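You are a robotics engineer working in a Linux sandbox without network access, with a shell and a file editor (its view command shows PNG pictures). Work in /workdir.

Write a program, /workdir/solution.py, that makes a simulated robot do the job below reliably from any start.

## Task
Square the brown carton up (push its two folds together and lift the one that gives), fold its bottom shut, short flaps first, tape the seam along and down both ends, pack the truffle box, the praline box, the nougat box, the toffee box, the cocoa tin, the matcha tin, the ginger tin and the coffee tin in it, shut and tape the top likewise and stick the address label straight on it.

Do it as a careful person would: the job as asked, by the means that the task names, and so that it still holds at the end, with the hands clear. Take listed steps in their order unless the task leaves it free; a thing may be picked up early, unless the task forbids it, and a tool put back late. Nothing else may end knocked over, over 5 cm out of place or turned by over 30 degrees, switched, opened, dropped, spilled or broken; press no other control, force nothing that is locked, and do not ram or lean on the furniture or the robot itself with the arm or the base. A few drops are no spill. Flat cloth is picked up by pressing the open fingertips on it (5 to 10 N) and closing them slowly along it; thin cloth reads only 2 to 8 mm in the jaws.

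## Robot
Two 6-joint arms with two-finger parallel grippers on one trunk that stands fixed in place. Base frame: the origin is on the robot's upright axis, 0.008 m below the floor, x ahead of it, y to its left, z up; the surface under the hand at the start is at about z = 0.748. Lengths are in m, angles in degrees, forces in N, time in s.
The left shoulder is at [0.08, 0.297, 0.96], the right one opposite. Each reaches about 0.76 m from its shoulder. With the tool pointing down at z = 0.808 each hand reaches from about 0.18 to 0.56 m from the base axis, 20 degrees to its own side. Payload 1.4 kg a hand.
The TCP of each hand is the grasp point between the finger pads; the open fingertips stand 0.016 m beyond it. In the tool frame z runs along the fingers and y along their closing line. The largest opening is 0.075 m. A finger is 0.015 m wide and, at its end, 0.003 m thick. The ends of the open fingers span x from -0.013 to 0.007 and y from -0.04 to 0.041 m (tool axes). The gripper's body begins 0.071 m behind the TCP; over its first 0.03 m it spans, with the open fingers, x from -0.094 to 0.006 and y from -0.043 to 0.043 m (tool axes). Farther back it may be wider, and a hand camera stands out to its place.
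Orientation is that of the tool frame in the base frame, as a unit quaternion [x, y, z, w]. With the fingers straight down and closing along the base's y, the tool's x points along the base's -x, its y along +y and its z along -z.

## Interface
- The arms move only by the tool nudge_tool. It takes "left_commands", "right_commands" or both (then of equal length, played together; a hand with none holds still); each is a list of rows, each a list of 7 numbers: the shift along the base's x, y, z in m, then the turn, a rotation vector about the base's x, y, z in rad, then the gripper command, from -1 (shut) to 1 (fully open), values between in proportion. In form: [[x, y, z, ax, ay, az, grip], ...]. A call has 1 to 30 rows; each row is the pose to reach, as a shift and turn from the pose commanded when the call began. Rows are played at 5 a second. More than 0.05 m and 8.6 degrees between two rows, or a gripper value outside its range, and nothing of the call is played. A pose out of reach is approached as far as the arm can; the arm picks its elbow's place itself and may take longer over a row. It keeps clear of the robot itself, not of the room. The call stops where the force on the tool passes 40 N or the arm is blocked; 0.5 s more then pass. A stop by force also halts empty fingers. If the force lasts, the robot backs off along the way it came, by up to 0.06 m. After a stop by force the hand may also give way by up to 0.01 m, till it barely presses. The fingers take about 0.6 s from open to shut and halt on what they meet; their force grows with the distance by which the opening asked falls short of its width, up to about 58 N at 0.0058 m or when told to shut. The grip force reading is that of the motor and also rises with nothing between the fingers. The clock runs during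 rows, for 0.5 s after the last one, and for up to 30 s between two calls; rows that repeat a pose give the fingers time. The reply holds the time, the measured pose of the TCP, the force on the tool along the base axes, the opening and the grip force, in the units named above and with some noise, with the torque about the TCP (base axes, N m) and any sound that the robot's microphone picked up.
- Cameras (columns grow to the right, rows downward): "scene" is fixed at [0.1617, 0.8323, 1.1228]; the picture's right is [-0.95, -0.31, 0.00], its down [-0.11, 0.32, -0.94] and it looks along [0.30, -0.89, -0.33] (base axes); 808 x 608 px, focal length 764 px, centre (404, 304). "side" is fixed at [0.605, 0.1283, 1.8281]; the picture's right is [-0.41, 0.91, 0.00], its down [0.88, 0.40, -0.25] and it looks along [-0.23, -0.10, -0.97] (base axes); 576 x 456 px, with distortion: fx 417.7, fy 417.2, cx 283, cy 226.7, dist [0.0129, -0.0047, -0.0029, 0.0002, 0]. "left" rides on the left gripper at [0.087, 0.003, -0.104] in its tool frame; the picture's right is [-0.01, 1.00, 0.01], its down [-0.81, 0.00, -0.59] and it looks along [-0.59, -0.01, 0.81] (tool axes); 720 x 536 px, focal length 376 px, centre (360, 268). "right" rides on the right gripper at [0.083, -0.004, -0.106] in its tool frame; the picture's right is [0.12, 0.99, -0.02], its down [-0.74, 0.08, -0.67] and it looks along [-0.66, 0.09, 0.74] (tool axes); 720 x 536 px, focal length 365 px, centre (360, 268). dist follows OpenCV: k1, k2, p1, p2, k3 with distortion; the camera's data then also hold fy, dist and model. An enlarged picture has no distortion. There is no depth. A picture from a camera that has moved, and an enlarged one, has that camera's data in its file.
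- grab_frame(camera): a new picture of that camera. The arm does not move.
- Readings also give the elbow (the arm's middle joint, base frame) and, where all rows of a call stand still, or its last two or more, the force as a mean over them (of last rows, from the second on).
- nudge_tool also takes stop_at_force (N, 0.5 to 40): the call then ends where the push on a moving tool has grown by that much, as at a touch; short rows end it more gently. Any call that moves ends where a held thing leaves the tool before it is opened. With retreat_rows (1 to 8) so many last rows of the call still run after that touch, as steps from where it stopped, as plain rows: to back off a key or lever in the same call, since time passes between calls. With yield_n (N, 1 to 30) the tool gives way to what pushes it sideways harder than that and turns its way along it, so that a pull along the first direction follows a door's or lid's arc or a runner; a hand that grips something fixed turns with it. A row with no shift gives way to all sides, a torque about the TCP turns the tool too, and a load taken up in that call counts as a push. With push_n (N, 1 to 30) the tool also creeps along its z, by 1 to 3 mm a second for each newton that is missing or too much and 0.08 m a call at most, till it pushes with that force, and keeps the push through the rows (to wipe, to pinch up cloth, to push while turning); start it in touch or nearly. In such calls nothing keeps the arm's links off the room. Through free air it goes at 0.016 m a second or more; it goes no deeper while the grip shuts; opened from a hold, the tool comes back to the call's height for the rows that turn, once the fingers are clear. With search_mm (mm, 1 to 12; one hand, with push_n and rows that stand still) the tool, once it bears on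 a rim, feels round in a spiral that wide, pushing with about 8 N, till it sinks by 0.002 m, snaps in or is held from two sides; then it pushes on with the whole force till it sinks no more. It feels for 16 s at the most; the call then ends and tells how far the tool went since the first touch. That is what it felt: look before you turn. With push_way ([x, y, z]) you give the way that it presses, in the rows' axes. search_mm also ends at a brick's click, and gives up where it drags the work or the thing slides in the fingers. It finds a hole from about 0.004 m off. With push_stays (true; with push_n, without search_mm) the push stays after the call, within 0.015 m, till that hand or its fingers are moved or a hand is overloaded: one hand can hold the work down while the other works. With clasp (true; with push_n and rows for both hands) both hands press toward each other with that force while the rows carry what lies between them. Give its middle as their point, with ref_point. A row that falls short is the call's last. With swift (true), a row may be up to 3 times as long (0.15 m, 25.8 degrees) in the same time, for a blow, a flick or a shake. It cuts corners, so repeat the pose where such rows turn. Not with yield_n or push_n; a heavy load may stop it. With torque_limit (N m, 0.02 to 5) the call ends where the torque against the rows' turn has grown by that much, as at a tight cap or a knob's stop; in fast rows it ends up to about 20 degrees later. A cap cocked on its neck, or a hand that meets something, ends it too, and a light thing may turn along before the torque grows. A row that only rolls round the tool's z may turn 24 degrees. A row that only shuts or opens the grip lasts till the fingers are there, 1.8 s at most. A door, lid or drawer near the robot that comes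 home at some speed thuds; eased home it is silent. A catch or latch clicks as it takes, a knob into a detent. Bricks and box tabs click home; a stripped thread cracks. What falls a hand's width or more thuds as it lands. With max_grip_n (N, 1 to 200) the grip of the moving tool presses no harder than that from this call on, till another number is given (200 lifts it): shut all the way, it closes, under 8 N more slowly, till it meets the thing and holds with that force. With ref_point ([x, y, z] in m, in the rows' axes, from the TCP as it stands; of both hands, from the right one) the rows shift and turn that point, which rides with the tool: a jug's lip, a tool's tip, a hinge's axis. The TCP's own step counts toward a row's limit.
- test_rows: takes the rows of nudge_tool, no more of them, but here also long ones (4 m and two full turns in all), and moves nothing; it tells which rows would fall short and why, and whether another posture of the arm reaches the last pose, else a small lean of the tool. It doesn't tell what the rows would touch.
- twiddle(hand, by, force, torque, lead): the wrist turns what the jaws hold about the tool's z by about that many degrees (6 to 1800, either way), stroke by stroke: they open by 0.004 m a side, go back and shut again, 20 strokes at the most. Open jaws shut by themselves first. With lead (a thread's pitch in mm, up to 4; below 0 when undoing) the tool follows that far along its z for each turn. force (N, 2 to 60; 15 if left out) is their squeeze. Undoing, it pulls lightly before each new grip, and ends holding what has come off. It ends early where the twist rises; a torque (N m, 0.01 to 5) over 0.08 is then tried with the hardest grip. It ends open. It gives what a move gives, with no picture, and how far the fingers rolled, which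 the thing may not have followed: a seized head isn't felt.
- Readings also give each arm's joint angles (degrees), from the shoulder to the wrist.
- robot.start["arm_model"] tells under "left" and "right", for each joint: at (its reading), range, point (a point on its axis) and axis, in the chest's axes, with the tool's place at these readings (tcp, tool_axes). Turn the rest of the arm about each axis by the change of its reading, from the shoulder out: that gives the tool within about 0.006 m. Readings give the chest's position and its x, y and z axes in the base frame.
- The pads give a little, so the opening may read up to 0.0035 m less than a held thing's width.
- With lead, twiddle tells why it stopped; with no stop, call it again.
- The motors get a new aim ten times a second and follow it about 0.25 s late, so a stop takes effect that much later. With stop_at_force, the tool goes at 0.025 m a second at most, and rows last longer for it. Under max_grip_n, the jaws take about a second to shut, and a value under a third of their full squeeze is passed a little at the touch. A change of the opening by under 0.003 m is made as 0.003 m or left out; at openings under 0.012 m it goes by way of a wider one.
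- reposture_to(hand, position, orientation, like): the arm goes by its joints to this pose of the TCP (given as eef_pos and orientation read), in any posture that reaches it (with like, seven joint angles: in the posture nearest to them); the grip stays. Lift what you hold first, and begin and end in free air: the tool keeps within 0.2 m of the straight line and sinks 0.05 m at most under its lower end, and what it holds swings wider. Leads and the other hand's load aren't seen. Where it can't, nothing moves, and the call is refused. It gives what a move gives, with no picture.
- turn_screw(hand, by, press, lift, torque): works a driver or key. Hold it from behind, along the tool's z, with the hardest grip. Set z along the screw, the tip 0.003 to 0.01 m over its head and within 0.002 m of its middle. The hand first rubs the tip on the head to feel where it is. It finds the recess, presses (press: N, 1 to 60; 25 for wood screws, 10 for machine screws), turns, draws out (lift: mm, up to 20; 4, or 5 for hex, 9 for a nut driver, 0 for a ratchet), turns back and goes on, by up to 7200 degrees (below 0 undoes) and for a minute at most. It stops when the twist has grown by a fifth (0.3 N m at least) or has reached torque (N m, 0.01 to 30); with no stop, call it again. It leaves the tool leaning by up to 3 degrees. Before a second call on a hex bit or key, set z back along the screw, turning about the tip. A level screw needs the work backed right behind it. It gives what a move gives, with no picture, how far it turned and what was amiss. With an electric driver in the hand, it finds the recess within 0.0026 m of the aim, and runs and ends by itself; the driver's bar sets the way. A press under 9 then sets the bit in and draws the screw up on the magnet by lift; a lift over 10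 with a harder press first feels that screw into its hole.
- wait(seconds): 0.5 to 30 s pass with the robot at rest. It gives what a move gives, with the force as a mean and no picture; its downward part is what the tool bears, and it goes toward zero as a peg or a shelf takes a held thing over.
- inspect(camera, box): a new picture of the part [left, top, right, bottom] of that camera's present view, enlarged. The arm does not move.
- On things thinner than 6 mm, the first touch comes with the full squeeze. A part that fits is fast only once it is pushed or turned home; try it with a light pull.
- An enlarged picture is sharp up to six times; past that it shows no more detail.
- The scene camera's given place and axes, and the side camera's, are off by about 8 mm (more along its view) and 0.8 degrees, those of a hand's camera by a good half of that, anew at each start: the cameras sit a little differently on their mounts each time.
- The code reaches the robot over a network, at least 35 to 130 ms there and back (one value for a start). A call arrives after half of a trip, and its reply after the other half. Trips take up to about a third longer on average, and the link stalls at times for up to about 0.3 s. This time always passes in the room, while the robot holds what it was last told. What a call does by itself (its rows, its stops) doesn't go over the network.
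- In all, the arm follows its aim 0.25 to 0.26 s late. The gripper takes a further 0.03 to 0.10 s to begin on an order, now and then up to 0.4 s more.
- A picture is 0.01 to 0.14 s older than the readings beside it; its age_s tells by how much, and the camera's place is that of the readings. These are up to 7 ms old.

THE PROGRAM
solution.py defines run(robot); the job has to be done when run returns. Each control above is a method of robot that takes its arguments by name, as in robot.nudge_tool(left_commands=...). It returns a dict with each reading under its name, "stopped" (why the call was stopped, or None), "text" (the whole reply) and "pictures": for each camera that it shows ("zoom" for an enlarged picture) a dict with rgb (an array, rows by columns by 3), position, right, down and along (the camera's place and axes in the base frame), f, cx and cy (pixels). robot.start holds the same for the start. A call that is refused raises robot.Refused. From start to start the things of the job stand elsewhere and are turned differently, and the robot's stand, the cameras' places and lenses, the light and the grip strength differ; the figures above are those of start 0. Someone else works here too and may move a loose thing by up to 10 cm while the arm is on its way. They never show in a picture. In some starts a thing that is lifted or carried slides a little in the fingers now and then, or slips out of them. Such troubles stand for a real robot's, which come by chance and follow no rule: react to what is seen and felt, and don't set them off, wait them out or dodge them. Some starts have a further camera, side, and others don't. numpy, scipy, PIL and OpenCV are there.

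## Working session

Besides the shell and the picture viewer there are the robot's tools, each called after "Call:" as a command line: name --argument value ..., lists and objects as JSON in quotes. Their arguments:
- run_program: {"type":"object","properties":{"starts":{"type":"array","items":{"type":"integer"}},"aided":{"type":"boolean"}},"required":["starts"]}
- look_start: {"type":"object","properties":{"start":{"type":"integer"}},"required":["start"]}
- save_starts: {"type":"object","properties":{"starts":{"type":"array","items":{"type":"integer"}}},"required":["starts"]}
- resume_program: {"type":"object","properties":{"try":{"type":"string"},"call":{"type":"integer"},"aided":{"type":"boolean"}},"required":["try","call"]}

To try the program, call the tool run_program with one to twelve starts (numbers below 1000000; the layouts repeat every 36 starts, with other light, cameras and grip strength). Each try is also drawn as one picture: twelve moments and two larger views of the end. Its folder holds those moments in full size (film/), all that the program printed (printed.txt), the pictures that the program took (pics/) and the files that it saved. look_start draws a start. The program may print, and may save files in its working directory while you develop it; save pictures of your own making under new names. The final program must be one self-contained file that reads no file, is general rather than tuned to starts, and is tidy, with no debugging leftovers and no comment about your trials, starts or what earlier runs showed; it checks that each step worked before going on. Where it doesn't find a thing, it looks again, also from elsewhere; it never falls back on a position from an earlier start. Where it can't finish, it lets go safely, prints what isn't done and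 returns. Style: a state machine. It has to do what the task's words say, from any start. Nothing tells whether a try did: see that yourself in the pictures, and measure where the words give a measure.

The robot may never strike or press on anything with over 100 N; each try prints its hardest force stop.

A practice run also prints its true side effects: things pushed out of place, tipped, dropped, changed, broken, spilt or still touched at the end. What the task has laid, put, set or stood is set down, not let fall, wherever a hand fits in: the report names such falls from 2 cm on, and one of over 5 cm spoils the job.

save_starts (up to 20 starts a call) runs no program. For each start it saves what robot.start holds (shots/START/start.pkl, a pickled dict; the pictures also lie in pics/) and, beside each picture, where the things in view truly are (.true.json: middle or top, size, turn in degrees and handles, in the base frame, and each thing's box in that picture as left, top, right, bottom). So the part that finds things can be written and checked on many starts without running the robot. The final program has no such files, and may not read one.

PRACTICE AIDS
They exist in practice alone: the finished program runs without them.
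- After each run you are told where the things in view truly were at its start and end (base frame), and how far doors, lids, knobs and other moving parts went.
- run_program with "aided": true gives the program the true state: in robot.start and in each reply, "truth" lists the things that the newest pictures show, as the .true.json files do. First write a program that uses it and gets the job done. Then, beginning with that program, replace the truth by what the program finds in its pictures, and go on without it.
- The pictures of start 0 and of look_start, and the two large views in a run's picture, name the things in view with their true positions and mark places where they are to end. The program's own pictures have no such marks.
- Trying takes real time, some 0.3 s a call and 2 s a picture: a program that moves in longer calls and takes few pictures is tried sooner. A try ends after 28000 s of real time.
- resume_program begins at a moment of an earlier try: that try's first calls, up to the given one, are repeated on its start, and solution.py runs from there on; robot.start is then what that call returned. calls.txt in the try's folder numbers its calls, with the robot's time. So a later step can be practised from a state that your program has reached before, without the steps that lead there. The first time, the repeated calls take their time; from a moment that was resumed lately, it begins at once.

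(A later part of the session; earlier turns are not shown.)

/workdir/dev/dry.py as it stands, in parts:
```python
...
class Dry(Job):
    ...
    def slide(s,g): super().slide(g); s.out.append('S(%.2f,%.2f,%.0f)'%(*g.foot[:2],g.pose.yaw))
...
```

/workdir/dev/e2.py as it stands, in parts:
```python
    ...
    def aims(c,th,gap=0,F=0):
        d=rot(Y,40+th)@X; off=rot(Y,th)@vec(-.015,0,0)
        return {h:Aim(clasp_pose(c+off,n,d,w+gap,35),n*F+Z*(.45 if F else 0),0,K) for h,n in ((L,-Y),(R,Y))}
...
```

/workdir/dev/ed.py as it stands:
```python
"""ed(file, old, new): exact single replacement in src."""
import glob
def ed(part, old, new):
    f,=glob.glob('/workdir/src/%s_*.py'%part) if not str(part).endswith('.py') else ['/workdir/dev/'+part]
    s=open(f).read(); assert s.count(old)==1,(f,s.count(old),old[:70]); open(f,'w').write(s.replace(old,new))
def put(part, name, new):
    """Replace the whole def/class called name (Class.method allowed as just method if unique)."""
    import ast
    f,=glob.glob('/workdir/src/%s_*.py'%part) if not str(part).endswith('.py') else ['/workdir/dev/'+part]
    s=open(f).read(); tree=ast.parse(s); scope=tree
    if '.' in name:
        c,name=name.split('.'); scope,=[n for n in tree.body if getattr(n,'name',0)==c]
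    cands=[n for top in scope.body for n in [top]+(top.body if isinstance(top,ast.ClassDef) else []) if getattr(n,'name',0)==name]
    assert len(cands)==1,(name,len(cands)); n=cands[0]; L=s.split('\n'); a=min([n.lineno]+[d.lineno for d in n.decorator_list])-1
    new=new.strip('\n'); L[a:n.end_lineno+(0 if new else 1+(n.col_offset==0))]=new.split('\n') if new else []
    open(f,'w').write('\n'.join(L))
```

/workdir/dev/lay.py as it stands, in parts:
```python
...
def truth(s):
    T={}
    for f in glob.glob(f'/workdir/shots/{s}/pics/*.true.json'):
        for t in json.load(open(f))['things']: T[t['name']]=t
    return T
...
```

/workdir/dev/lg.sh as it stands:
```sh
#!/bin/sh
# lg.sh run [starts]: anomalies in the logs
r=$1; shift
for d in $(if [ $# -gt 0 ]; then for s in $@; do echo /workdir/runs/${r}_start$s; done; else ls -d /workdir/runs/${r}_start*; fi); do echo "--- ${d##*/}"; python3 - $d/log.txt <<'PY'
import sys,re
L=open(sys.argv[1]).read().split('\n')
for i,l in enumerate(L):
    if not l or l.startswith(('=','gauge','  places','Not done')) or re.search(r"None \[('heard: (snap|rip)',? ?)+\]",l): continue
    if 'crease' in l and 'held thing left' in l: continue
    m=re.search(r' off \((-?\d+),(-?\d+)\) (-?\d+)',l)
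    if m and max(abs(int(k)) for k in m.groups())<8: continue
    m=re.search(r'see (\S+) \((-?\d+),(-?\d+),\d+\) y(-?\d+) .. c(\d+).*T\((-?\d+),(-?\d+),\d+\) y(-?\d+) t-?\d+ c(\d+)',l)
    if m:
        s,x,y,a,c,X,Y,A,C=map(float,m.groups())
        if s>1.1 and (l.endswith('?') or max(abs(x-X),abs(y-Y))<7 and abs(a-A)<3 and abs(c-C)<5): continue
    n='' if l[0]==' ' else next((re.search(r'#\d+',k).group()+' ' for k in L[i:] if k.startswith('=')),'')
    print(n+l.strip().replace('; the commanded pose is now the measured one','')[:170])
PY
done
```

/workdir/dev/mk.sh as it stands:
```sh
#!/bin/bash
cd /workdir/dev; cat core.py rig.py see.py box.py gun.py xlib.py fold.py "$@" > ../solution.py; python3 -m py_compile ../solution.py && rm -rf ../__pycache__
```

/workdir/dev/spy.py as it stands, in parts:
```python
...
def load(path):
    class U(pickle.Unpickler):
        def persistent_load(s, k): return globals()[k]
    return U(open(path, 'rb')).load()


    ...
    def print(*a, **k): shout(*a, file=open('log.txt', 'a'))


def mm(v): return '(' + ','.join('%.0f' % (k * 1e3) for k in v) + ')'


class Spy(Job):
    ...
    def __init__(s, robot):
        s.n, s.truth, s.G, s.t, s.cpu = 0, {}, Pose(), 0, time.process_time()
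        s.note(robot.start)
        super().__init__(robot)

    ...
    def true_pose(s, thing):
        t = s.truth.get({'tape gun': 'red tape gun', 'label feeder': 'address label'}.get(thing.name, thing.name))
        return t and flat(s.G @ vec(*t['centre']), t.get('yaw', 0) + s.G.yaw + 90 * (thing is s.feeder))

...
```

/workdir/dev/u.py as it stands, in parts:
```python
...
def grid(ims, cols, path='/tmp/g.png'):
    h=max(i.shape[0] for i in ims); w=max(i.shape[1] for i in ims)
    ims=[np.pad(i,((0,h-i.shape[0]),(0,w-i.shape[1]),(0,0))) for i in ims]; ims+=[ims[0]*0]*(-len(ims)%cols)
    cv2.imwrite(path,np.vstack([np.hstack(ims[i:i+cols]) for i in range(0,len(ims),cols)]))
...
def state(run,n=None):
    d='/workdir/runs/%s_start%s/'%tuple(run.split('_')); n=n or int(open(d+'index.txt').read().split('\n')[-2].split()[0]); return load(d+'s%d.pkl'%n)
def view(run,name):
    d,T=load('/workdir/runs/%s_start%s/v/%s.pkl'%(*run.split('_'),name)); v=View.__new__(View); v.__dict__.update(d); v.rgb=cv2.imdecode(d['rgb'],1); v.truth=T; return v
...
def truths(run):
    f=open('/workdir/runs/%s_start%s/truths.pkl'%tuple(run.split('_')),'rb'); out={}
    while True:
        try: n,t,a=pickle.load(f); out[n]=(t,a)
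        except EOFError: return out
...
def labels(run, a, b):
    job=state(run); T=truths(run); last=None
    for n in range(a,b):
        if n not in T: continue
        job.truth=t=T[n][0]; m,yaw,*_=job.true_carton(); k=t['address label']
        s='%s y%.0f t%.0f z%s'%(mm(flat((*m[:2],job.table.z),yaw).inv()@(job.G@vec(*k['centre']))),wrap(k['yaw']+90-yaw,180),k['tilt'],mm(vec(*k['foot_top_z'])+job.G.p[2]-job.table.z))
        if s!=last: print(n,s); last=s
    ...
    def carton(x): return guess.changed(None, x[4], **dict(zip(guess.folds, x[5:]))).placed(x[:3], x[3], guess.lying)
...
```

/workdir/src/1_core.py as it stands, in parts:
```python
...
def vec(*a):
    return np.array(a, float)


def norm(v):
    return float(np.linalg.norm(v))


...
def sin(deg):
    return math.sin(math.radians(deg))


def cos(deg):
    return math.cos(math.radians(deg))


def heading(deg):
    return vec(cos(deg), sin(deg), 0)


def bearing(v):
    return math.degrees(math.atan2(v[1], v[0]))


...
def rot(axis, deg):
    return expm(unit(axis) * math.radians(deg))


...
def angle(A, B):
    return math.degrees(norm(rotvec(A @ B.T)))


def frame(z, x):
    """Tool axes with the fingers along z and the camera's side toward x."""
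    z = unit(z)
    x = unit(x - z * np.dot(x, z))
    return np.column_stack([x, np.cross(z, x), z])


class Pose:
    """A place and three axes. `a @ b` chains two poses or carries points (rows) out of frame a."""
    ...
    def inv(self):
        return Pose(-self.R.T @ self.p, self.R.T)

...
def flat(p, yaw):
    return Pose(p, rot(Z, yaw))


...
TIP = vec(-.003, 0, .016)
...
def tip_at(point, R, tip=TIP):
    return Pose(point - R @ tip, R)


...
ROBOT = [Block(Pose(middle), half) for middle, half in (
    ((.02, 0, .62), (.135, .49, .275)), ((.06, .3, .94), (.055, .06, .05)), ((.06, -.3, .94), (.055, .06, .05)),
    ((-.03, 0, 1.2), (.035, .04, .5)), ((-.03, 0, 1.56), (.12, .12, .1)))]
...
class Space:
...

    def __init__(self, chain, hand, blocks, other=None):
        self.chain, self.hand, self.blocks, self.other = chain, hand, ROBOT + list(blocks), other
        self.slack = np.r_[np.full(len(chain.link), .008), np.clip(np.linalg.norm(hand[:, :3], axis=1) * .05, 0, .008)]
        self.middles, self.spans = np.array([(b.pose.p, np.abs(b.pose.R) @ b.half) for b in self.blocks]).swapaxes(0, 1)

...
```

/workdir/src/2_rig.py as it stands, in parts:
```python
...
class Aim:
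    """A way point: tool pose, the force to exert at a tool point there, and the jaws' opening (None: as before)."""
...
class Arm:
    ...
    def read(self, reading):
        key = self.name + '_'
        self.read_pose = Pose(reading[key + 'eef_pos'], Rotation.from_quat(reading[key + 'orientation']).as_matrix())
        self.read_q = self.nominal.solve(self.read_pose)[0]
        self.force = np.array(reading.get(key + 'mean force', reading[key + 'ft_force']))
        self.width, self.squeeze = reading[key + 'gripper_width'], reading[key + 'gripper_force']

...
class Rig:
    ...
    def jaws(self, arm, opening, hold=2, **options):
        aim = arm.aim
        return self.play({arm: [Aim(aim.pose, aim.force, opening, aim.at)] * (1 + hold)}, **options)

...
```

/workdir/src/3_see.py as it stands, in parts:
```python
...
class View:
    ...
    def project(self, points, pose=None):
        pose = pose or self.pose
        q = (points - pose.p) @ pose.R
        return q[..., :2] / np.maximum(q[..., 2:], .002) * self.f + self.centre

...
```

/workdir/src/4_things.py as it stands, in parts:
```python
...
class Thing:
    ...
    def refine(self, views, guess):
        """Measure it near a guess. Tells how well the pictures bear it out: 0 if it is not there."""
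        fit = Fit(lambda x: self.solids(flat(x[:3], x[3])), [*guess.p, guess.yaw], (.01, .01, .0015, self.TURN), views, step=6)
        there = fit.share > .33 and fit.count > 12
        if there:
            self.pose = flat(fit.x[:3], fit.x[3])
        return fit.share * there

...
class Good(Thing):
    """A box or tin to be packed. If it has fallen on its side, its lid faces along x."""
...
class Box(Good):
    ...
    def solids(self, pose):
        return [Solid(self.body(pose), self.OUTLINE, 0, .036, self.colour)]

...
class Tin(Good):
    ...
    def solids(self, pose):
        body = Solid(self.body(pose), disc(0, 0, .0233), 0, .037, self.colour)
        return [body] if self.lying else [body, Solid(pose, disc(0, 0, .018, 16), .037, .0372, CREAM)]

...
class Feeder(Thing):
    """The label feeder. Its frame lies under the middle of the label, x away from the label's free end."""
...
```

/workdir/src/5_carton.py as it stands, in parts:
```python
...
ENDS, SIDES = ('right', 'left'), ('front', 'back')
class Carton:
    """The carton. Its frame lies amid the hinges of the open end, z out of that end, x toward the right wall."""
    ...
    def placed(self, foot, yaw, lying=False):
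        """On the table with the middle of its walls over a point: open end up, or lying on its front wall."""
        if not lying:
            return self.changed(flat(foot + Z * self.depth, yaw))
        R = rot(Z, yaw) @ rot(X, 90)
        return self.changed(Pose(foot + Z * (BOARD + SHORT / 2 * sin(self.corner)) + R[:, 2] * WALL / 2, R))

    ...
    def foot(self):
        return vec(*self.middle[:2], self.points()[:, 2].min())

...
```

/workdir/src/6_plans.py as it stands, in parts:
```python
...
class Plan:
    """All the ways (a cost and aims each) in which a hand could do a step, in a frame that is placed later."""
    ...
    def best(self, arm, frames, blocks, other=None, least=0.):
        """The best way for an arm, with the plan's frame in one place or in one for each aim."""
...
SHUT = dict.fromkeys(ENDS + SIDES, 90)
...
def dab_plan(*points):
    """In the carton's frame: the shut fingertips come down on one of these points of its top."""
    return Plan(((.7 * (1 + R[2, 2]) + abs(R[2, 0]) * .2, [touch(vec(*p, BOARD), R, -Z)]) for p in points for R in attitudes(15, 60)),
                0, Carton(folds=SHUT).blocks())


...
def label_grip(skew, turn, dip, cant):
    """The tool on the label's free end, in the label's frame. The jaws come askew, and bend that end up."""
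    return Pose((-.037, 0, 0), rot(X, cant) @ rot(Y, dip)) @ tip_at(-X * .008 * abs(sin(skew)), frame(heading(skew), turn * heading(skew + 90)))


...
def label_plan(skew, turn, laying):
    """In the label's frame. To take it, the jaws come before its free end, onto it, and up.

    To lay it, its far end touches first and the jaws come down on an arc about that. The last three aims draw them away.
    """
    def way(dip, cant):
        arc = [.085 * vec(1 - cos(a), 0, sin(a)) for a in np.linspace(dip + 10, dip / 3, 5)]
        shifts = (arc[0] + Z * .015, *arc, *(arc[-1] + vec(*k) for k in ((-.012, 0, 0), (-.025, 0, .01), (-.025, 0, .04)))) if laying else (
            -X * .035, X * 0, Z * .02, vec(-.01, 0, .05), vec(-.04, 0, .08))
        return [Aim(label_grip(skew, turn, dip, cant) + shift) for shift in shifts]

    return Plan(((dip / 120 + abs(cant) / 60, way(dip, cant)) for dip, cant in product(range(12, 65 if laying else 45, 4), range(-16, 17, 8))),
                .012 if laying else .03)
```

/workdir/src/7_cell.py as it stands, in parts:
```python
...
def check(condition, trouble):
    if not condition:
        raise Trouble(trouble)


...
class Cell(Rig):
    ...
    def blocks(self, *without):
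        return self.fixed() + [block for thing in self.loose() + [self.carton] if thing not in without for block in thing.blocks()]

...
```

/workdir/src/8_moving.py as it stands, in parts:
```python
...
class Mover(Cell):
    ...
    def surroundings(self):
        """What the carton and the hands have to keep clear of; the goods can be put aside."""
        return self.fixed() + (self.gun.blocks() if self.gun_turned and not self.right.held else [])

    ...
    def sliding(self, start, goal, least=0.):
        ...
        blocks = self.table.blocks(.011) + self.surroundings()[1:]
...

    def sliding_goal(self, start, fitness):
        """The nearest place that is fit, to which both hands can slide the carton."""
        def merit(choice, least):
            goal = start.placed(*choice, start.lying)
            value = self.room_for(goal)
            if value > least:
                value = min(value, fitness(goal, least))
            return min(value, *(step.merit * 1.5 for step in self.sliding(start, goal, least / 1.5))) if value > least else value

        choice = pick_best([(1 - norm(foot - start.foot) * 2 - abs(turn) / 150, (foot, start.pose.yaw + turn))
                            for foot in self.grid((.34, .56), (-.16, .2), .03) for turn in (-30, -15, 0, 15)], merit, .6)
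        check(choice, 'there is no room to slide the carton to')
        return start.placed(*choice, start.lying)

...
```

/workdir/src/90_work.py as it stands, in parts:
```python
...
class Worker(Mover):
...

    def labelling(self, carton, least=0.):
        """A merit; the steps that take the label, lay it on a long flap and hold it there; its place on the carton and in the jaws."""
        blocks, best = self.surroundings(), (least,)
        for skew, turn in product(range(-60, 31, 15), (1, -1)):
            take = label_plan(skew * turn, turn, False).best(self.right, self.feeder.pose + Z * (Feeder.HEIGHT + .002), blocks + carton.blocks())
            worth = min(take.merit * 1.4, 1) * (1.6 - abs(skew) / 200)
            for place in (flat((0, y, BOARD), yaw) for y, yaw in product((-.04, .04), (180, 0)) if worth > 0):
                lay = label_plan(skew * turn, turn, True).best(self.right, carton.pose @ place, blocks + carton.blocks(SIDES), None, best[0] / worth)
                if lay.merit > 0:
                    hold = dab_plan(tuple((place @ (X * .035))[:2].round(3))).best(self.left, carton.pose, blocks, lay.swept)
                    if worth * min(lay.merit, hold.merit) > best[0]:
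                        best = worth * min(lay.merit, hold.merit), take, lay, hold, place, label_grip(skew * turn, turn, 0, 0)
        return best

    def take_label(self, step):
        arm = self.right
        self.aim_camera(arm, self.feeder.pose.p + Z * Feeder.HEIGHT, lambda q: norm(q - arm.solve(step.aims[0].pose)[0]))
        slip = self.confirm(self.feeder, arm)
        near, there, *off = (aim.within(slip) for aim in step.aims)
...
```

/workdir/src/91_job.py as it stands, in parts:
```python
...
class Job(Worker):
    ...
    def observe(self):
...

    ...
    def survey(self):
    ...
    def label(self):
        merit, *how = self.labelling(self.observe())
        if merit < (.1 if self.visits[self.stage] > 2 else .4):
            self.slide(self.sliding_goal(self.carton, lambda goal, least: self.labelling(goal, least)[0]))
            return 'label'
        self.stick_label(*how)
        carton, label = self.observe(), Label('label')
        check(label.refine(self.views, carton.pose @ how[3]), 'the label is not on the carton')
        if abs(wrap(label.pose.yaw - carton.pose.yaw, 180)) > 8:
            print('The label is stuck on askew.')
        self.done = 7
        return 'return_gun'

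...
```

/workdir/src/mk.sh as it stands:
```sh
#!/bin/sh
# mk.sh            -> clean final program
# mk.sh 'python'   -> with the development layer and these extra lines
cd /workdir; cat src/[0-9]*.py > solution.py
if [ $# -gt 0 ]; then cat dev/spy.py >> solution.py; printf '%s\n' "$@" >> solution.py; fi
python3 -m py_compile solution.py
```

```bash
cd /workdir; dev/q <<'E'
from u import *
Good.lying=False
ims=[]
for run,n,n0 in (('083_5',1002,996),('083_13',1084,1078),('076_10',1022,1015)):
    job=state(run,n0); v=view(run,'%dr'%n); f=job.feeder; job.truth=v.truth; T=job.true_pose(f); before=f.pose
    f.refine([v],f.pose); print(run,'survey',mm(T.inv()@before.p),'refined',mm(T.inv()@f.pose.p),v.truth['address label'])
    im=v.rgb[:,:,::-1].copy()
    for pose,c in ((f.pose,(0,255,0)),(T+-Z*.075,(0,0,255))):
        for s in f.solids(pose): cv2.polylines(im,[v.project(s.corners[4:]).round().astype(np.int32)],True,c,1)
    ims.append(cv2.resize(im[60:330,200:520],None,fx=1.4,fy=1.4))
    Tr=truths(run)
    for k in range(n+1,n+7):
        if k in Tr:
            p=T.inv()@job.right.chain.pose(Tr[k][1][1][0]); L=Tr[k][0]['address label']; print(' ',k,'tip',mm(p@TIP),'z',p.R[:,2].round(2),'y',p.R[:,1].round(2),'w%.0f'%(Tr[k][1][1][1]*1e3),'label',mm(T.inv()@(job.G@vec(*L['centre']))),L['yaw'])
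grid(ims,3)
E
sed -n 1,60p src/4_things.py
```

```text
083_5 survey (4,-1,-76) refined (5,-3,-77) {'name': 'address label', 'centre': [0.431, -0.444, 0.816], 'size': [0.065, 0.1, 0.0], 'yaw': -85.0, 'tilt': 0, 'foot_top_z': [0.815, 0.817], 'n': 1002}
  1003 tip (-68,-4,4) z [ 0.63 -0.3  -0.72] y [ 0.7  -0.19  0.69] w36 label (0,0,0) -85.0
  1004 tip (-70,-5,2) z [ 0.63 -0.31 -0.72] y [ 0.7  -0.19  0.69] w36 label (0,0,0) -85.0
  1005 tip (-36,-5,2) z [ 0.62 -0.32 -0.71] y [ 0.7  -0.19  0.69] w36 label (0,0,0) -85.0
  1006 tip (-36,-5,2) z [ 0.62 -0.31 -0.72] y [ 0.7  -0.2   0.69] w36 label (0,0,0) -85.0
  1007 tip (-27,-6,15) z [ 0.67 -0.31 -0.68] y [ 0.67 -0.17  0.73] w0 label (9,-11,13) -95.0
  1008 tip (-75,-4,79) z [ 0.62 -0.31 -0.72] y [ 0.7  -0.2   0.69] w0 label (-53,-3,47) -97.0
083_13 survey (-1,1,-77) refined (-2,-4,-77) {'name': 'address label', 'centre': [0.48, -0.481, 0.813], 'size': [0.065, 0.1, 0.0], 'yaw': -77.0, 'tilt': 0, 'foot_top_z': [0.812, 0.813], 'n': 1084}
  1085 tip (-77,-1,3) z [ 0.54 -0.71 -0.46] y [ 0.64 -0.01  0.77] w36 label (0,0,0) -77.0
  1086 tip (-79,-4,4) z [ 0.53 -0.72 -0.46] y [ 0.64 -0.01  0.76] w36 label (0,0,0) -77.0
  1087 tip (-46,-6,4) z [ 0.54 -0.72 -0.44] y [0.64 0.   0.77] w36 label (0,0,0) -77.0
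  1088 tip (-42,-4,3) z [ 0.53 -0.72 -0.45] y [ 0.64 -0.01  0.77] w36 label (0,0,0) -77.0
  1089 tip (-37,-6,16) z [ 0.55 -0.72 -0.42] y [0.61 0.01 0.79] w0 label (8,-3,10) -76.0
  1090 tip (-81,-5,83) z [ 0.53 -0.72 -0.45] y [ 0.64 -0.01  0.77] w0 label (-48,-1,52) -77.0
076_10 survey (1,1,-75) refined (8,-0,-74) {'name': 'address label', 'centre': [0.586, -0.502, 0.822], 'size': [0.065, 0.1, 0.0], 'yaw': -94.0, 'tilt': 0, 'foot_top_z': [0.822, 0.823], 'n': 1022}
  1023 tip (-73,-2,5) z [ 0.65 -0.71 -0.28] y [ 0.4  -0.    0.92] w36 label (0,0,0) -94.0
  1024 tip (-69,-0,2) z [ 0.64 -0.71 -0.3 ] y [ 0.41 -0.01  0.91] w36 label (0,0,0) -94.0
  1025 tip (-69,-0,3) z [ 0.64 -0.71 -0.29] y [ 0.41 -0.    0.91] w36 label (0,0,0) -94.0
  1026 tip (-33,0,9) z [ 0.65 -0.71 -0.28] y [0.4  0.   0.92] w36 label (0,0,0) -94.0
  1027 tip (-34,0,4) z [ 0.64 -0.71 -0.28] y [0.41 0.   0.91] w36 label (0,0,0) -94.0
  1028 tip (-33,-1,10) z [ 0.64 -0.72 -0.27] y [0.39 0.01 0.92] w0 label (2,0,7) -94.0


# ---------------------------------------------------------------- the things on the table

class Table:
    """The table top, with its frame at the near left corner."""
    WIDTH = 1.275

    def __init__(self, views, height):
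        dark, w = votes(views, DARK, height), self.WIDTH
        edges = [np.vstack([line((-d, 0), (-d, -w)), line((0, d), (.25, d)), line((0, -w - d), (.25, -w - d))]) for d in (.01, -.01)]
        place, yaw, self.score = seek([(dark, edges[0], 1), (dark, edges[1], -1)], range(-15, 16))
        self.z, self.pose = height, flat(place + Z * height, yaw)

    def inside(self, points):
        """How far points lie within the edges."""
        x, y, _ = np.moveaxis(self.pose.inv() @ points, -1, 0)
        return np.minimum(x, np.minimum(-y, y + self.WIDTH))

    def blocks(self, sunk=0):
        return [Block(self.pose @ Pose((.4, -self.WIDTH / 2, -.1 - sunk)), (.41, self.WIDTH / 2 + .01, .1))]


class Thing:
    """Something that stands upright, with its frame at its foot."""
    SURE, TURN = .65, 4

    def __init__(self, name):
        self.name, self.pose, self.dropped = name, None, False

    def find(self, views, height, allowed):
        """Seek it all over the allowed part of the table."""
        place, yaw, score = seek(self.probes(lambda colour, z: votes(views, colour, height + z)), self.YAWS, allowed)
        return score > self.SURE and self.refine(views, flat(place + Z * height, yaw))

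    def refine(self, views, guess):
        """Measure it near a guess. Tells how well the pictures bear it out: 0 if it is not there."""
        fit = Fit(lambda x: self.solids(flat(x[:3], x[3])), [*guess.p, guess.yaw], (.01, .01, .0015, self.TURN), views, step=6)
        there = fit.share > .33 and fit.count > 12
        if there:
            self.pose = flat(fit.x[:3], fit.x[3])
        return fit.share * there

    def balls(self, pose):
        return np.column_stack([pose @ self.BALLS[:, :3], self.BALLS[:, 3]])


class Good(Thing):
    """A box or tin to be packed. If it has fallen on its side, its lid faces along x."""
    HEIGHT, WEIGHT, WIDTHS, BALANCE, BALLS = .0365, .4, (.03, .068), vec(0, 0, .018), np.array([(0, 0, .018, .028)])
    OUTLINE, ON_SIDE, TURN, SURE = oblong(-.023, .023, -.023, .023), Pose((-HEIGHT / 2, 0, .0232), rot(Y, 90)), 15, .5

    def __init__(self, name, colour, lying=False):
        super().__init__(name)
        self.colour, self.packed, self.lying = colour, False, lying

    @property
    def square(self):
        return self.lying or isinstance(self, Box)
```

View /tmp/g.png

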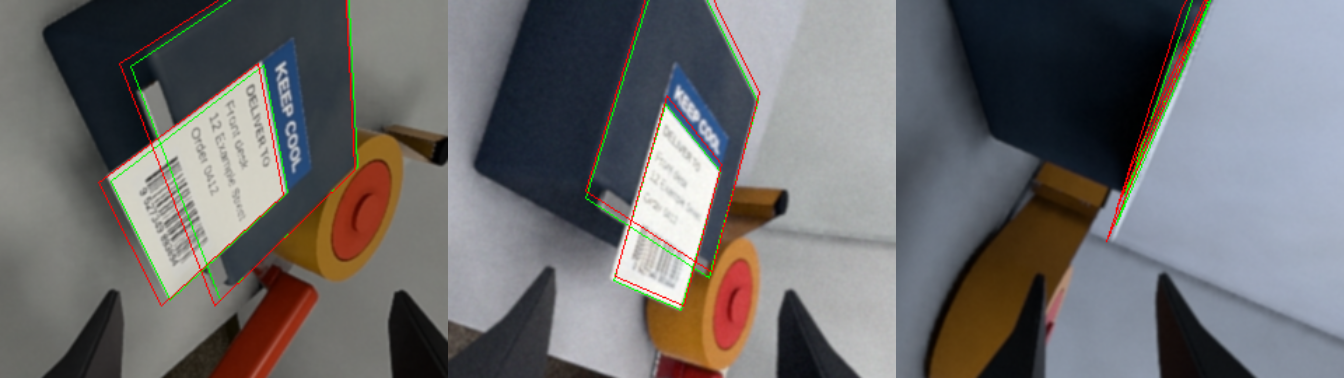

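```bash
cd /workdir; cat dev/dry.py | head -80; dev/q <<'E'
from u import *
Good.lying=False
labels('083_13',1088,1105); labels('076_10',1027,1045)
E
```

```text
"""Dry run: ideal robot, beliefs are true."""
from u import *
import u, traceback
class Fake:
    class Refused(Exception): pass
    def __init__(s,n):
        s.start=dict(start_of(n)); s.t=0
        s.P={h:Pose(s.start[h+'_eef_pos'],Rotation.from_quat(s.start[h+'_orientation']).as_matrix()) for h in ('left','right')}; s.w={h:.075 for h in s.P}
    def nudge_tool(s,**k):
        r=dict(stopped=None,text='heard: rip')
        for h in s.P:
            if h+'_commands' in k:
                c=k[h+'_commands'][-1]; n=len(k[h+'_commands'])
                s.P[h]=Pose(s.P[h].p+c[:3],expm(c[3:6])@s.P[h].R); s.w[h]=(c[6]+1)/2*.075
            r.update({h+'_eef_pos':s.P[h].p,h+'_orientation':Rotation.from_matrix(s.P[h].R).as_quat(),h+'_ft_force':np.zeros(3),h+'_gripper_width':max(s.w[h],s.job.want.get(h,0)),h+'_gripper_force':0})
        s.t+=n*.2+.7
        return r
STIFFNESS[:]=1e6
Label.refine=lambda s,v,g: setattr(s,"pose",g) or True
class Dry(Job):
    def __init__(s,n,lay):
        s.want={}; f=Fake(n); f.job=s; super().__init__(f); s.lay=lay; s.out=[]
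    def calibrate(s):
        L=s.lay; s.table=Table.__new__(Table); s.table.pose=flat(*L['table']); s.table.z=L['carton'][2]
        s.carton=Carton(corner=2).placed(L['carton'][:3],L['carton'][3],True)
    def find(s,t,views): t.pose=flat((*s.lay[t.name.replace('tape ','').replace('label ','')][0][:2],s.table.z),s.lay[t.name.replace('tape ','').replace('label ','')][1]); return True
    def relocate(s,t,arm,g): t.pose=g; s.want.clear(); s.out.append('D'); return True
    def bare_spots(s): return 0
    def look(s,arm=None):
        s.robot.t+=2; v=View.__new__(View); v.doubt=0; v.given=Pose(); return v
    def fit_carton(s,views,guess): return (1.3 if guess is s.carton else .5),guess,{v:Pose() for v in views}
    def confirm(s,t,arm):
        if t is not s.feeder and s.state!='return_gun' or t is s.gun and norm(t.pose.p-s.gun_home.p)>.01: s.want[arm.name]=.046 if isinstance(t,Good) else .02
        return Pose()
    def nudge_gun(s):
        s.gun.refine=lambda *a: True; s.out.append('N'); super().nudge_gun(); s.want.clear()
    def release(s,arm,o): s.want.pop(arm.name,0); super().release(arm,o)
    def approach(s,*steps,**k):
        s.low=min([s.low]+[st.merit for st in steps]); super().approach(*steps,**k)
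    def shift_good(s,g,*a): s.out.append('g'); super().shift_good(g,*a)
    def turn_gun(s,*a): super().turn_gun(*a); s.out.append('GUN%d(%.2f,%.2f,%.0f)'%(s.gun_turned,*s.gun.pose.p[:2],s.gun.pose.yaw))
    def slide(s,g): super().slide(g); s.out.append('S(%.2f,%.2f,%.0f)'%(*g.foot[:2],g.pose.yaw))
    def carry_toward(s,t): super().carry_toward(t); s.out.append('C(%.2f,%.2f,%.0f)'%(*s.carton.pose.p[:2],s.carton.pose.yaw))
def dry(n,lay,tb=False):
    j=Dry(n%100,lay); t0=time.time(); last=None
    try:
        while j.state:
            if j.state!=last: j.low=1; t1=time.time(); last=j.state; k=0
            j.state=getattr(j,j.state)(); k+=1
            check(k<25,'loop')
            if j.state!=last: j.out.append('%s:%.1f'%(last,j.low)+('/%.0fs'%(time.time()-t1) if time.time()-t1>3 else ''))
        r='ok'
    except Trouble as e:
        r='FAIL %s: %s @%s'%(j.state,e,[f.name for f in traceback.extract_tb(e.__traceback__)][2:-1])
    print(n,r,'cpu %.0f sim %.0f'%(time.time()-t0,j.robot.t),' '.join(j.out),flush=True)
    return j
LAY=pickle.load(open('/workdir/dev/layouts.pkl','rb'))
if __name__=='__main__':
    for n in map(int,sys.argv[1:]) if sys.argv[1:] else LAY: dry(n,LAY[n])
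1088 (254,-235,76) y59 t0 z(75,76)
1089 (260,-229,86) y60 t0 z(75,96)
1090 (230,-277,128) y59 t48 z(92,165)
1091 (16,-124,182) y-26 t41 z(145,220)
1092 (-18,-49,178) y-1 t45 z(143,212)
1093 (-17,-48,160) y0 t45 z(125,194)
1094 (-18,-48,156) y0 t45 z(121,190)
1095 (-10,-48,118) y0 t5 z(105,130)
1098 (-10,-48,118) y0 t7 z(105,130)
1099 (-8,-47,115) y0 t14 z(105,125)
1100 (-6,-47,107) y0 t4 z(105,109)
1101 (-6,-47,106) y0 t3 z(105,107)
1102 (-6,-47,105) y0 t0 z(105,106)
1027 (342,-178,75) y43 t0 z(75,76)
1028 (344,-176,82) y43 t0 z(75,89)
1029 (308,-204,136) y43 t34 z(110,163)
1030 (-9,-21,199) y-7 t45 z(162,236)
1031 (-14,-39,182) y1 t45 z(147,217)
1032 (-14,-39,164) y1 t46 z(129,198)
1033 (-14,-39,158) y1 t45 z(123,192)
1034 (-13,-38,159) y1 t44 z(124,193)
1035 (1,-40,121) y1 t16 z(104,137)
1038 (1,-40,121) y1 t19 z(105,137)
1039 (2,-41,118) y1 t17 z(105,132)
1040 (5,-40,105) y1 t0 z(104,107)
```

```bash
cd /workdir; dev/q <<'E'
from u import *
import u
Good.lying=False
job=state('083_5',996); c=job.carton.placed(vec(.47,-.125,job.table.z),-44); job.gun_turned=False; job.card.pose=None
F=[]
for n in list(range(18))+list(range(36,54)):
    fs=glob.glob(f'/workdir/shots/{n}/pics/*.true.json'); t=[k for f in fs for k in (lambda T:T if isinstance(T,list) else T['things'])(json.load(open(f))) if k['name']=='address label']
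    if t and n<36: F.append((n,*t[0]['centre'][:2],t[0]['yaw']+90))
LAY=pickle.load(open('/workdir/dev/layouts.pkl','rb'))
F+=[(n,*L['feeder'][0][:2],L['feeder'][1]) for n,L in LAY.items() if n<36 and n not in [f[0] for f in F]]
def mk(cants,dips):
    @cache
    def label_plan(skew, turn, laying):
        def way(dip, cant):
            arc = [.085 * vec(1 - cos(a), 0, sin(a)) for a in np.linspace(dip + 10, dip / 3, 5)]
            shifts = (arc[0] + Z * .015, *arc, *(arc[-1] + vec(*k) for k in ((-.012, 0, 0), (-.025, 0, .01), (-.025, 0, .04)))) if laying else (
                -X * .035, X * 0, Z * .02, vec(-.01, 0, .05), vec(-.04, 0, .08))
            return [Aim(label_grip(skew, turn, dip, cant) + shift) for shift in shifts]
        return Plan(((dip / 120 + abs(cant) / 60, way(dip, cant)) for dip, cant in product(range(12, 65 if laying else dips, 4), cants)), .012 if laying else .03)
    return label_plan
P=[mk(range(-16,17,8),45),mk((0,),45),mk((0,),57)]
for n,x,y,yaw in sorted(F):
    job.feeder.pose=flat((x,y,job.table.z),yaw); out=[]
    for p in P:
        u.label_plan=p; r=job.labelling(c)
        if len(r)==1: out.append('none'); continue
        d=lambda R:(lambda m:'d%.0f c%.0f'%(math.degrees(math.asin(m[0])),math.degrees(math.atan2(m[1],m[2]))))(R[:,1]*np.sign(R[2,1]))
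        out.append('%.2f take %.2f %s lay %.2f %s sk%.0f'%(r[0],r[1].merit,d(job.feeder.pose.R.T@r[1].aims[0].pose.R),r[2].merit,d((c.pose@r[4]).R.T@r[2].aims[0].pose.R),bearing(r[5].R[:,2])))
    print(n,'%.2f %.2f %.0f'%(x,y,yaw),' | '.join(out))
E
```

```text
0 0.37 -0.56 22 0.96 take 0.67 d32 c-8 lay 0.74 d36 c0 sk-45 | 0.93 take 0.65 d44 c0 lay 0.74 d36 c0 sk-45 | 0.96 take 0.67 d48 c0 lay 0.74 d36 c0 sk-45
1 0.44 -0.51 -25 0.96 take 0.68 d24 c0 lay 0.74 d36 c0 sk-45 | 0.96 take 0.68 d24 c0 lay 0.74 d36 c0 sk-45 | 0.96 take 0.68 d24 c0 lay 0.74 d36 c0 sk-45
2 0.43 -0.44 -24 0.45 take 0.37 d40 c16 lay 0.61 d60 c-0 sk-30 | 0.44 take 0.36 d36 c0 lay 0.61 d60 c-0 sk-30 | 0.44 take 0.36 d36 c0 lay 0.61 d60 c-0 sk-30
3 0.40 -0.40 -28 0.20 take 0.20 d44 c-0 lay 0.45 d64 c16 sk-15 | none | 0.11 take 0.53 d56 c-0 lay 0.74 d36 c0 sk45
4 0.56 -0.49 -5 1.02 take 0.79 d28 c-0 lay 0.74 d36 c0 sk-45 | 1.02 take 0.79 d28 c-0 lay 0.74 d36 c0 sk-45 | 1.02 take 0.79 d28 c-0 lay 0.74 d36 c0 sk-45
5 0.43 -0.44 5 0.66 take 0.69 d44 c0 lay 0.45 d64 c16 sk-15 | 0.40 take 0.33 d44 c0 lay 0.61 d60 c-0 sk-30 | 0.77 take 0.63 d56 c-0 lay 0.61 d60 c-0 sk-30
6 0.41 -0.50 33 0.99 take 0.69 d44 c-0 lay 0.74 d36 c0 sk-45 | 0.99 take 0.69 d44 c-0 lay 0.74 d36 c0 sk-45 | 0.99 take 0.69 d44 c-0 lay 0.74 d36 c0 sk-45
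7 0.43 -0.54 -36 0.83 take 0.67 d32 c8 lay 0.61 d60 c-0 sk-30 | 0.81 take 0.65 d28 c-0 lay 0.61 d60 c-0 sk-30 | 0.81 take 0.65 d28 c-0 lay 0.61 d60 c-0 sk-30
8 0.61 -0.44 -28 0.56 take 0.85 d20 c-0 lay 0.67 d32 c8 sk60 | 0.58 take 0.85 d20 c-0 lay 0.64 d52 c-0 sk60 | 0.58 take 0.85 d20 c-0 lay 0.64 d52 c-0 sk60
9 0.21 -0.59 -32 none | none | none
10 0.59 -0.50 -4 1.02 take 0.82 d24 c0 lay 0.74 d36 c0 sk-45 | 1.02 take 0.82 d24 c0 lay 0.74 d36 c0 sk-45 | 1.02 take 0.82 d24 c0 lay 0.74 d36 c0 sk-45
11 0.68 -0.49 26 1.02 take 0.88 d16 c0 lay 0.74 d36 c0 sk-45 | 1.02 take 0.88 d16 c0 lay 0.74 d36 c0 sk-45 | 1.02 take 0.88 d16 c0 lay 0.74 d36 c0 sk-45
12 0.40 -0.51 43 1.02 take 0.77 d32 c0 lay 0.74 d36 c0 sk-45 | 1.02 take 0.77 d32 c0 lay 0.74 d36 c0 sk-45 | 1.02 take 0.77 d32 c0 lay 0.74 d36 c0 sk-45
13 0.48 -0.48 13 1.01 take 0.71 d40 c-0 lay 0.74 d36 c0 sk-45 | 1.01 take 0.71 d40 c-0 lay 0.74 d36 c0 sk-45 | 1.01 take 0.71 d40 c-0 lay 0.74 d36 c0 sk-45
14 0.33 -0.56 -10 0.51 take 0.53 d44 c-16 lay 0.45 d64 c16 sk-15 | none | 0.52 take 0.42 d56 c0 lay 0.61 d60 c-0 sk-30
15 0.57 -0.49 7 1.02 take 0.79 d28 c-0 lay 0.74 d36 c0 sk-45 | 1.02 take 0.79 d28 c-0 lay 0.74 d36 c0 sk-45 | 1.02 take 0.79 d28 c-0 lay 0.74 d36 c0 sk-45
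16 0.51 -0.42 22 1.02 take 0.74 d36 c0 lay 0.74 d36 c0 sk-45 | 1.02 take 0.74 d36 c0 lay 0.74 d36 c0 sk-45 | 1.02 take 0.74 d36 c0 lay 0.74 d36 c0 sk-45
17 0.50 -0.35 2 0.75 take 0.61 d44 c-8 lay 0.61 d60 c-0 sk-30 | 0.36 take 0.29 d44 c-0 lay 0.61 d60 c-0 sk-30 | 0.46 take 0.37 d56 c0 lay 0.61 d60 c-0 sk-30
```

```bash
cd /workdir; dev/q <<'E'
from u import *
LAY=pickle.load(open('/workdir/dev/layouts.pkl','rb')); print(list(LAY),list(LAY[1]))
for run in ('083_0','081_3','083_5','083_6','083_8','083_12'):
    d='/workdir/runs/%s_start%s/'%tuple(run.split('_')); n=int(open(d+'index.txt').read().split()[0]); j=state(run,n)
    L={'table':(j.table.pose.p,j.table.pose.yaw),'carton':np.r_[j.carton.foot[:2],j.table.z,j.carton.pose.yaw]}
    for t in [j.card,j.feeder,j.gun,*j.goods]: L[t.name.replace('tape ','').replace('label ','')]=(t.pose.p,t.pose.yaw)
    LAY[int(run.split('_')[1])]=L; print(run,j.state,L['feeder'])
pickle.dump(LAY,open('/workdir/dev/layouts.pkl','wb'))
print(LAY[9]['feeder'],LAY[9]['table'])
from ed import *
put(6,'label_grip','''
def label_grip(skew, turn, dip=0):
    """The tool on the label's free end, in the label's frame. The jaws come askew, and bend that end squarely up."""
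    return Pose((-.038, 0, 0), rot(Y, dip)) @ tip_at(-X * .008 * abs(sin(skew)), frame(heading(skew), turn * heading(skew + 90)))
''')
ed(6,"    def way(dip, cant):\n        arc","    def way(dip):\n        arc")
ed(6,"label_grip(skew, turn, dip, cant) + shift","label_grip(skew, turn, dip) + shift")
ed(6,'''    return Plan(((dip / 120 + abs(cant) / 60, way(dip, cant)) for dip, cant in product(range(12, 65 if laying else 45, 4), range(-16, 17, 8))),
                .012 if laying else .03)''','''    return Plan(((dip / 120, way(dip)) for dip in range(12, 73 if laying else 61, 4)), .012 if laying else .03)''')
ed(90,"label_grip(skew * turn, turn, 0, 0)","label_grip(skew * turn, turn)")
ed(90,"product(range(-60, 31, 15), (1, -1))","product(range(-60, 31, 10), (1, -1))")
E
dev/q <<'E'
from dry import *
for n in sorted(k for k in LAY if k<36):
    j=Dry(n,LAY[n]); j.survey(); c=Carton(closed=True,folds=SHUT).placed(vec(.47,-.125,j.table.z),-44); j.carton=c
    def d(c):
        r=j.labelling(c)
        if len(r)==1: return 'none'
        f=lambda R:math.degrees(math.asin(abs(R[0,1])))
        return '%.2f take %.2f d%.0f lay %.2f d%.0f sk%.0f'%(r[0],r[1].merit,f(j.feeder.pose.R.T@r[1].aims[0].pose.R),r[2].merit,f((c.pose@r[4]).R.T@r[2].aims[0].pose.R),bearing(r[5].R[:,2]))
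    s=d(c)
    if s=='none' or float(s[:4])<.6:
        try: g=j.sliding_goal(c, lambda goal, least: j.labelling(goal, least)[0]); s+=' -> %s %.0f '%(mm(g.foot[:2]),g.pose.yaw)+d(g)
        except Trouble as e: s+=str(e)
    print(n,s)
E
```

```text
[1, 2, 4, 7, 9, 10, 11, 13, 14, 15, 16, 17] ['table', 'carton', 'truffle box', 'praline box', 'nougat box', 'toffee box', 'cocoa tin', 'matcha tin', 'ginger tin', 'coffee tin', 'gun', 'feeder', 'card']
083_0 prepare (array([ 0.36 , -0.561,  0.747]), 22.200307047914368)
081_3 prepare (array([ 0.414, -0.401,  0.733]), -27.725444120614792)
083_5 prepare (array([ 0.42 , -0.444,  0.741]), 5.6665199354909515)
083_6 prepare (array([ 0.403, -0.494,  0.734]), 32.83019958034235)
083_8 prepare (array([ 0.61 , -0.442,  0.738]), -28.237906217070652)
083_12 prepare (array([ 0.407, -0.51 ,  0.74 ]), 43.58998600761279)
(array([ 0.211, -0.584,  0.752]), -31.403329448315393) (array([0.245, 0.49 , 0.751]), -6.000000000000001)
0 0.97 take 0.76 d32 lay 0.69 d44 sk-40
1 0.94 take 0.69 d32 lay 0.69 d44 sk-40
2 0.68 take 0.64 d52 lay 0.50 d72 sk-20
3 0.23 take 0.49 d48 lay 0.74 d36 sk50 -> (460,-130) -29 0.65 take 0.60 d60 lay 0.74 d36 sk40
4 1.00 take 0.79 d28 lay 0.74 d36 sk-50
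5 0.76 take 0.56 d60 lay 0.69 d44 sk-40
6 0.94 take 0.69 d44 lay 0.69 d44 sk-40
7 0.79 take 0.64 d28 lay 0.61 d60 sk-30
8 0.59 take 0.85 d20 lay 0.65 d48 sk60 -> (460,-130) -44 0.59 take 0.85 d20 lay 0.61 d60 sk60
9 none -> (340,-130) -44 0.12 take 0.25 d60 lay 0.21 d72 sk0
10 1.00 take 0.82 d24 lay 0.74 d36 sk-50
11 1.00 take 0.86 d16 lay 0.74 d36 sk-50
12 1.00 take 0.72 d40 lay 0.74 d36 sk-50
13 0.97 take 0.74 d36 lay 0.69 d44 sk-40
14 0.67 take 0.55 d60 lay 0.61 d60 sk-30
15 1.00 take 0.77 d32 lay 0.74 d36 sk-50
16 0.97 take 0.69 d44 lay 0.74 d36 sk-50
17 0.67 take 0.56 d40 lay 0.59 d64 sk-30
```

```bash
cd /workdir; dev/q <<'E'
from dry import *
n=9
j=Dry(n,LAY[n]); j.survey(); c=Carton(closed=True,folds=SHUT).placed(vec(.47,-.125,j.table.z),-44); j.carton=c
f=lambda R:math.degrees(math.asin(abs(R[0,1])))
for turn in (1,-1):
    print(turn,[(sk,round(s.merit,2),round(f(j.feeder.pose.R.T@s.aims[0].pose.R))) for sk in range(-90,61,10) for s in [label_plan(sk*turn,turn,False).best(j.right,j.feeder.pose+Z*.077,j.surroundings())] if s.merit>0])
for yaw in (-130,-110,-90,-70,-44,-29,-14,0,15):
    R=[]
    for foot in j.grid((.34,.6),(-.16,.2),.06):
        g=c.placed(foot,yaw); R.append((round(j.labelling(g)[0],2),mm(foot[:2]),round(min(s.merit for s in j.sliding(c,g)),2)))
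    print(yaw,sorted(R)[-3:],max(R,key=lambda r:min(r[0],r[2]*1.5)))
E
```

```text
1 [(0, 0.25, 60), (10, 0.64, 52), (20, 0.72, 40), (30, 0.72, 40), (40, 0.24, 48)]
-1 []
-130 [(1.11, '(580,140)', 0.33), (1.11, '(580,20)', 0.53), (1.11, '(580,80)', 0.53)] (1.11, '(460,140)', 0.54)
-110 [(1.11, '(520,-40)', 0.53), (1.11, '(520,20)', 0.66), (1.11, '(520,80)', 0.78)] (1.11, '(520,80)', 0.78)
-90 [(1.11, '(400,140)', 0.66), (1.11, '(400,20)', 0.47), (1.11, '(400,80)', 0.47)] (1.03, '(460,140)', 0.78)
-70 [(0.86, '(340,20)', 0.53), (1.03, '(340,140)', 0.66), (1.03, '(340,80)', 0.53)] (1.03, '(340,140)', 0.66)
-44 [(0.1, '(340,-160)', 0.76), (0.12, '(340,-100)', 0.76), (0.12, '(340,-40)', 0.6)] (0.12, '(340,-100)', 0.76)
-29 [(0.19, '(520,-40)', 0.42), (0.19, '(580,20)', -1.0), (0.25, '(520,-100)', 0.34)] (0.25, '(520,-100)', 0.34)
-14 [(0.68, '(520,-100)', -1.0), (0.7, '(400,-160)', 0.29), (0.81, '(460,-160)', -1.0)] (0.7, '(400,-160)', 0.29)
0 [(1.05, '(460,-40)', -1.0), (1.07, '(460,-100)', -1.0), (1.11, '(460,-160)', -1.0)] (0.52, '(400,80)', 0.26)
15 [(1.11, '(580,140)', -1.0), (1.11, '(580,20)', -1.0), (1.11, '(580,80)', -1.0)] (1.01, '(340,-160)', -1.0)
```

```bash
cd /workdir; dev/q <<'E'
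from ed import *
ed(8,"def sliding_goal(self, start, fitness):","def sliding_goal(self, start, fitness, scope=1):")
ed(8,'''[(1 - norm(foot - start.foot) * 2 - abs(turn) / 150, (foot, start.pose.yaw + turn))
                            for foot in self.grid((.34, .56), (-.16, .2), .03) for turn in (-30, -15, 0, 15)], merit, .6)''','''[(1 - (norm(foot - start.foot) * 2 + abs(turn) / 150) / scope, (foot, start.pose.yaw + turn))
                            for foot in self.grid((.34, .56), (-.16, .2), .03 * scope) for turn in range(-30 * scope, 16, 15)], merit, .6)''')
put(90,'labelling','''
    def labelling(self, carton, least=0.):
        """A merit; the steps that take the label, lay it on a long flap and hold it there; its place on the carton and in the jaws."""
        blocks, best, (left, right) = self.surroundings(), (least,), self.arms
        for skew, turn in product(range(-60, 31, 10), (1, -1)):
            grip = label_grip(skew * turn, turn)
            if right.held and angle(grip.R, right.grip.R) > 1:
                continue
            take = label_plan(skew * turn, turn, False).best(right, self.feeder.pose + Z * (Feeder.HEIGHT + .002), blocks + carton.blocks())
            worth = min(take.merit * 1.4, 1) * (1.6 - abs(skew) / 200)
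            for place in (flat((0, y, BOARD), yaw) for y, yaw in product((-.04, .04), (180, 0)) if worth > 0):
                lay = label_plan(skew * turn, turn, True).best(right, carton.pose @ place, blocks + carton.blocks(SIDES), None, best[0] / worth)
                if lay.merit > 0:
                    hold = dab_plan(tuple((place @ (X * .035))[:2].round(3))).best(left, carton.pose, blocks, lay.swept)
                    if worth * min(lay.merit, hold.merit) > best[0]:
                        best = worth * min(lay.merit, hold.merit), take, lay, hold, place, grip
        return best
''')
ed(91,'''        merit, *how = self.labelling(self.observe())
        if merit < (.1 if self.visits[self.stage] > 2 else .4):
            self.slide(self.sliding_goal(self.carton, lambda goal, least: self.labelling(goal, least)[0]))
            return 'label'
''','''        merit, *how = self.labelling(self.observe())
        if merit < (.85 if self.visits[self.stage] < 3 else .1) and not self.right.held:
            goal = self.sliding_goal(self.carton, lambda goal, least: self.labelling(goal, least / .6)[0] * .6, 2)
            if self.labelling(goal)[0] > merit * 1.2:
                self.slide(goal)
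                return 'label'
        check(how, 'the hands cannot bring the label to the carton')
''')
E
dev/q <<'E'
from dry import *
for n in (2,3,5,7,8,9,14,17):
    j=Dry(n,LAY[n]); j.survey(); c=Carton(closed=True,folds=SHUT).placed(vec(.47,-.125,j.table.z),-44); j.carton=c; t0=time.time()
    def d(c):
        r=j.labelling(c)
        if len(r)==1: return 'none'
        f=lambda R:math.degrees(math.asin(abs(R[0,1])))
        return '%.2f take %.2f d%.0f lay %.2f d%.0f sk%.0f'%(r[0],r[1].merit,f(j.feeder.pose.R.T@r[1].aims[0].pose.R),r[2].merit,f((c.pose@r[4]).R.T@r[2].aims[0].pose.R),bearing(r[5].R[:,2]))
    s=d(c)
    try: g=j.sliding_goal(c, lambda goal, least: j.labelling(goal, least/.6)[0]*.6,2); s+=' -> %s %.0f '%(mm(g.foot[:2]),g.pose.yaw)+d(g)
    except Trouble as e: s+=str(e)
    print(n,s,'%.0fs'%(time.time()-t0))
E
```

```text
2 0.68 take 0.64 d52 lay 0.50 d72 sk-20 -> (460,-100) -59 0.94 take 0.64 d52 lay 0.69 d44 sk-20 5s
3 0.23 take 0.49 d48 lay 0.74 d36 sk50 -> (400,-40) -29 0.94 take 0.60 d60 lay 0.74 d36 sk20 12s
5 0.76 take 0.56 d60 lay 0.69 d44 sk-40 -> (460,-100) -59 0.91 take 0.65 d52 lay 0.67 d48 sk-20 1s
7 0.79 take 0.64 d28 lay 0.61 d60 sk-30 -> (460,-100) -59 1.01 take 0.72 d40 lay 0.67 d48 sk-20 3s
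8 0.59 take 0.85 d20 lay 0.65 d48 sk60 -> (460,-100) -44 0.91 take 0.81 d12 lay 0.63 d56 sk-30 3s
9 none -> (400,-100) -89 0.98 take 0.64 d52 lay 0.71 d40 sk10 2s
14 0.67 take 0.55 d60 lay 0.61 d60 sk-30 -> (460,-100) -74 1.01 take 0.63 d56 lay 0.74 d36 sk-10 1s
17 0.67 take 0.56 d40 lay 0.59 d64 sk-30 -> (520,-100) -44 1.00 take 0.75 d32 lay 0.74 d36 sk-50 1s
```

```bash
cd /workdir; dev/q <<'E'
from ed import *
ed(90,"(Feeder.HEIGHT + .002)","Feeder.HEIGHT")
ed(1,'''    def __init__(self, chain, hand, blocks, other=None):
        self.chain, self.hand, self.blocks, self.other = chain, hand, ROBOT + list(blocks), other
''','''    def __init__(self, chain, hand, blocks, other=None):
        self.chain, self.hand, self.blocks, self.other = chain, hand, ROBOT + list(blocks), other
''')
E
src/mk.sh "def UNTIL(job): return sum(job.failures.values())>3" "RESUME=996" "def HOOK(job): job.failures.clear()"; dev/lg.sh 083 12 | tail -22
```

```text
#1021 bare 2 facing 0.44
#1021 The tape is missing in places.
#1080 bare 1 facing 0.45
#1080 The tape is missing in places.
!! 1081 grasp.travel out of reach ['right hand out of reach, approached as far as the arm can: row 17 (row 17: the arm would m']
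#1081 tape: an arm was stopped on its way: out of reach
#1095 bare 2 facing 0.44
#1095 The tape is missing in places.
!! 1096 grasp.travel out of reach ['right hand out of reach, approached as far as the arm can: row 16 (row 16: the arm would m']
#1096 tape: an arm was stopped on its way: out of reach
#1110 bare 2 facing 0.44
#1110 The tape is missing in places.
!! 1111 grasp.travel out of reach ['right hand out of reach, approached as far as the arm can: row 20 (row 20: the arm would m']
#1111 tape: an arm was stopped on its way: out of reach
#1125 bare 2 facing 0.44
#1125 The tape is missing in places.
!! 1126 grasp.travel out of reach ['right hand out of reach, approached as far as the arm can: row 16 (row 16: the arm would m']
#1126 tape: an arm was stopped on its way: out of reach
#1140 bare 2 facing 0.44
#1140 The tape is missing in places.
!! 1141 grasp.travel out of reach ['right hand out of reach, approached as far as the arm can: row 18 (row 18: the arm would m']
#1141 tape: an arm was stopped on its way: out of reach
```

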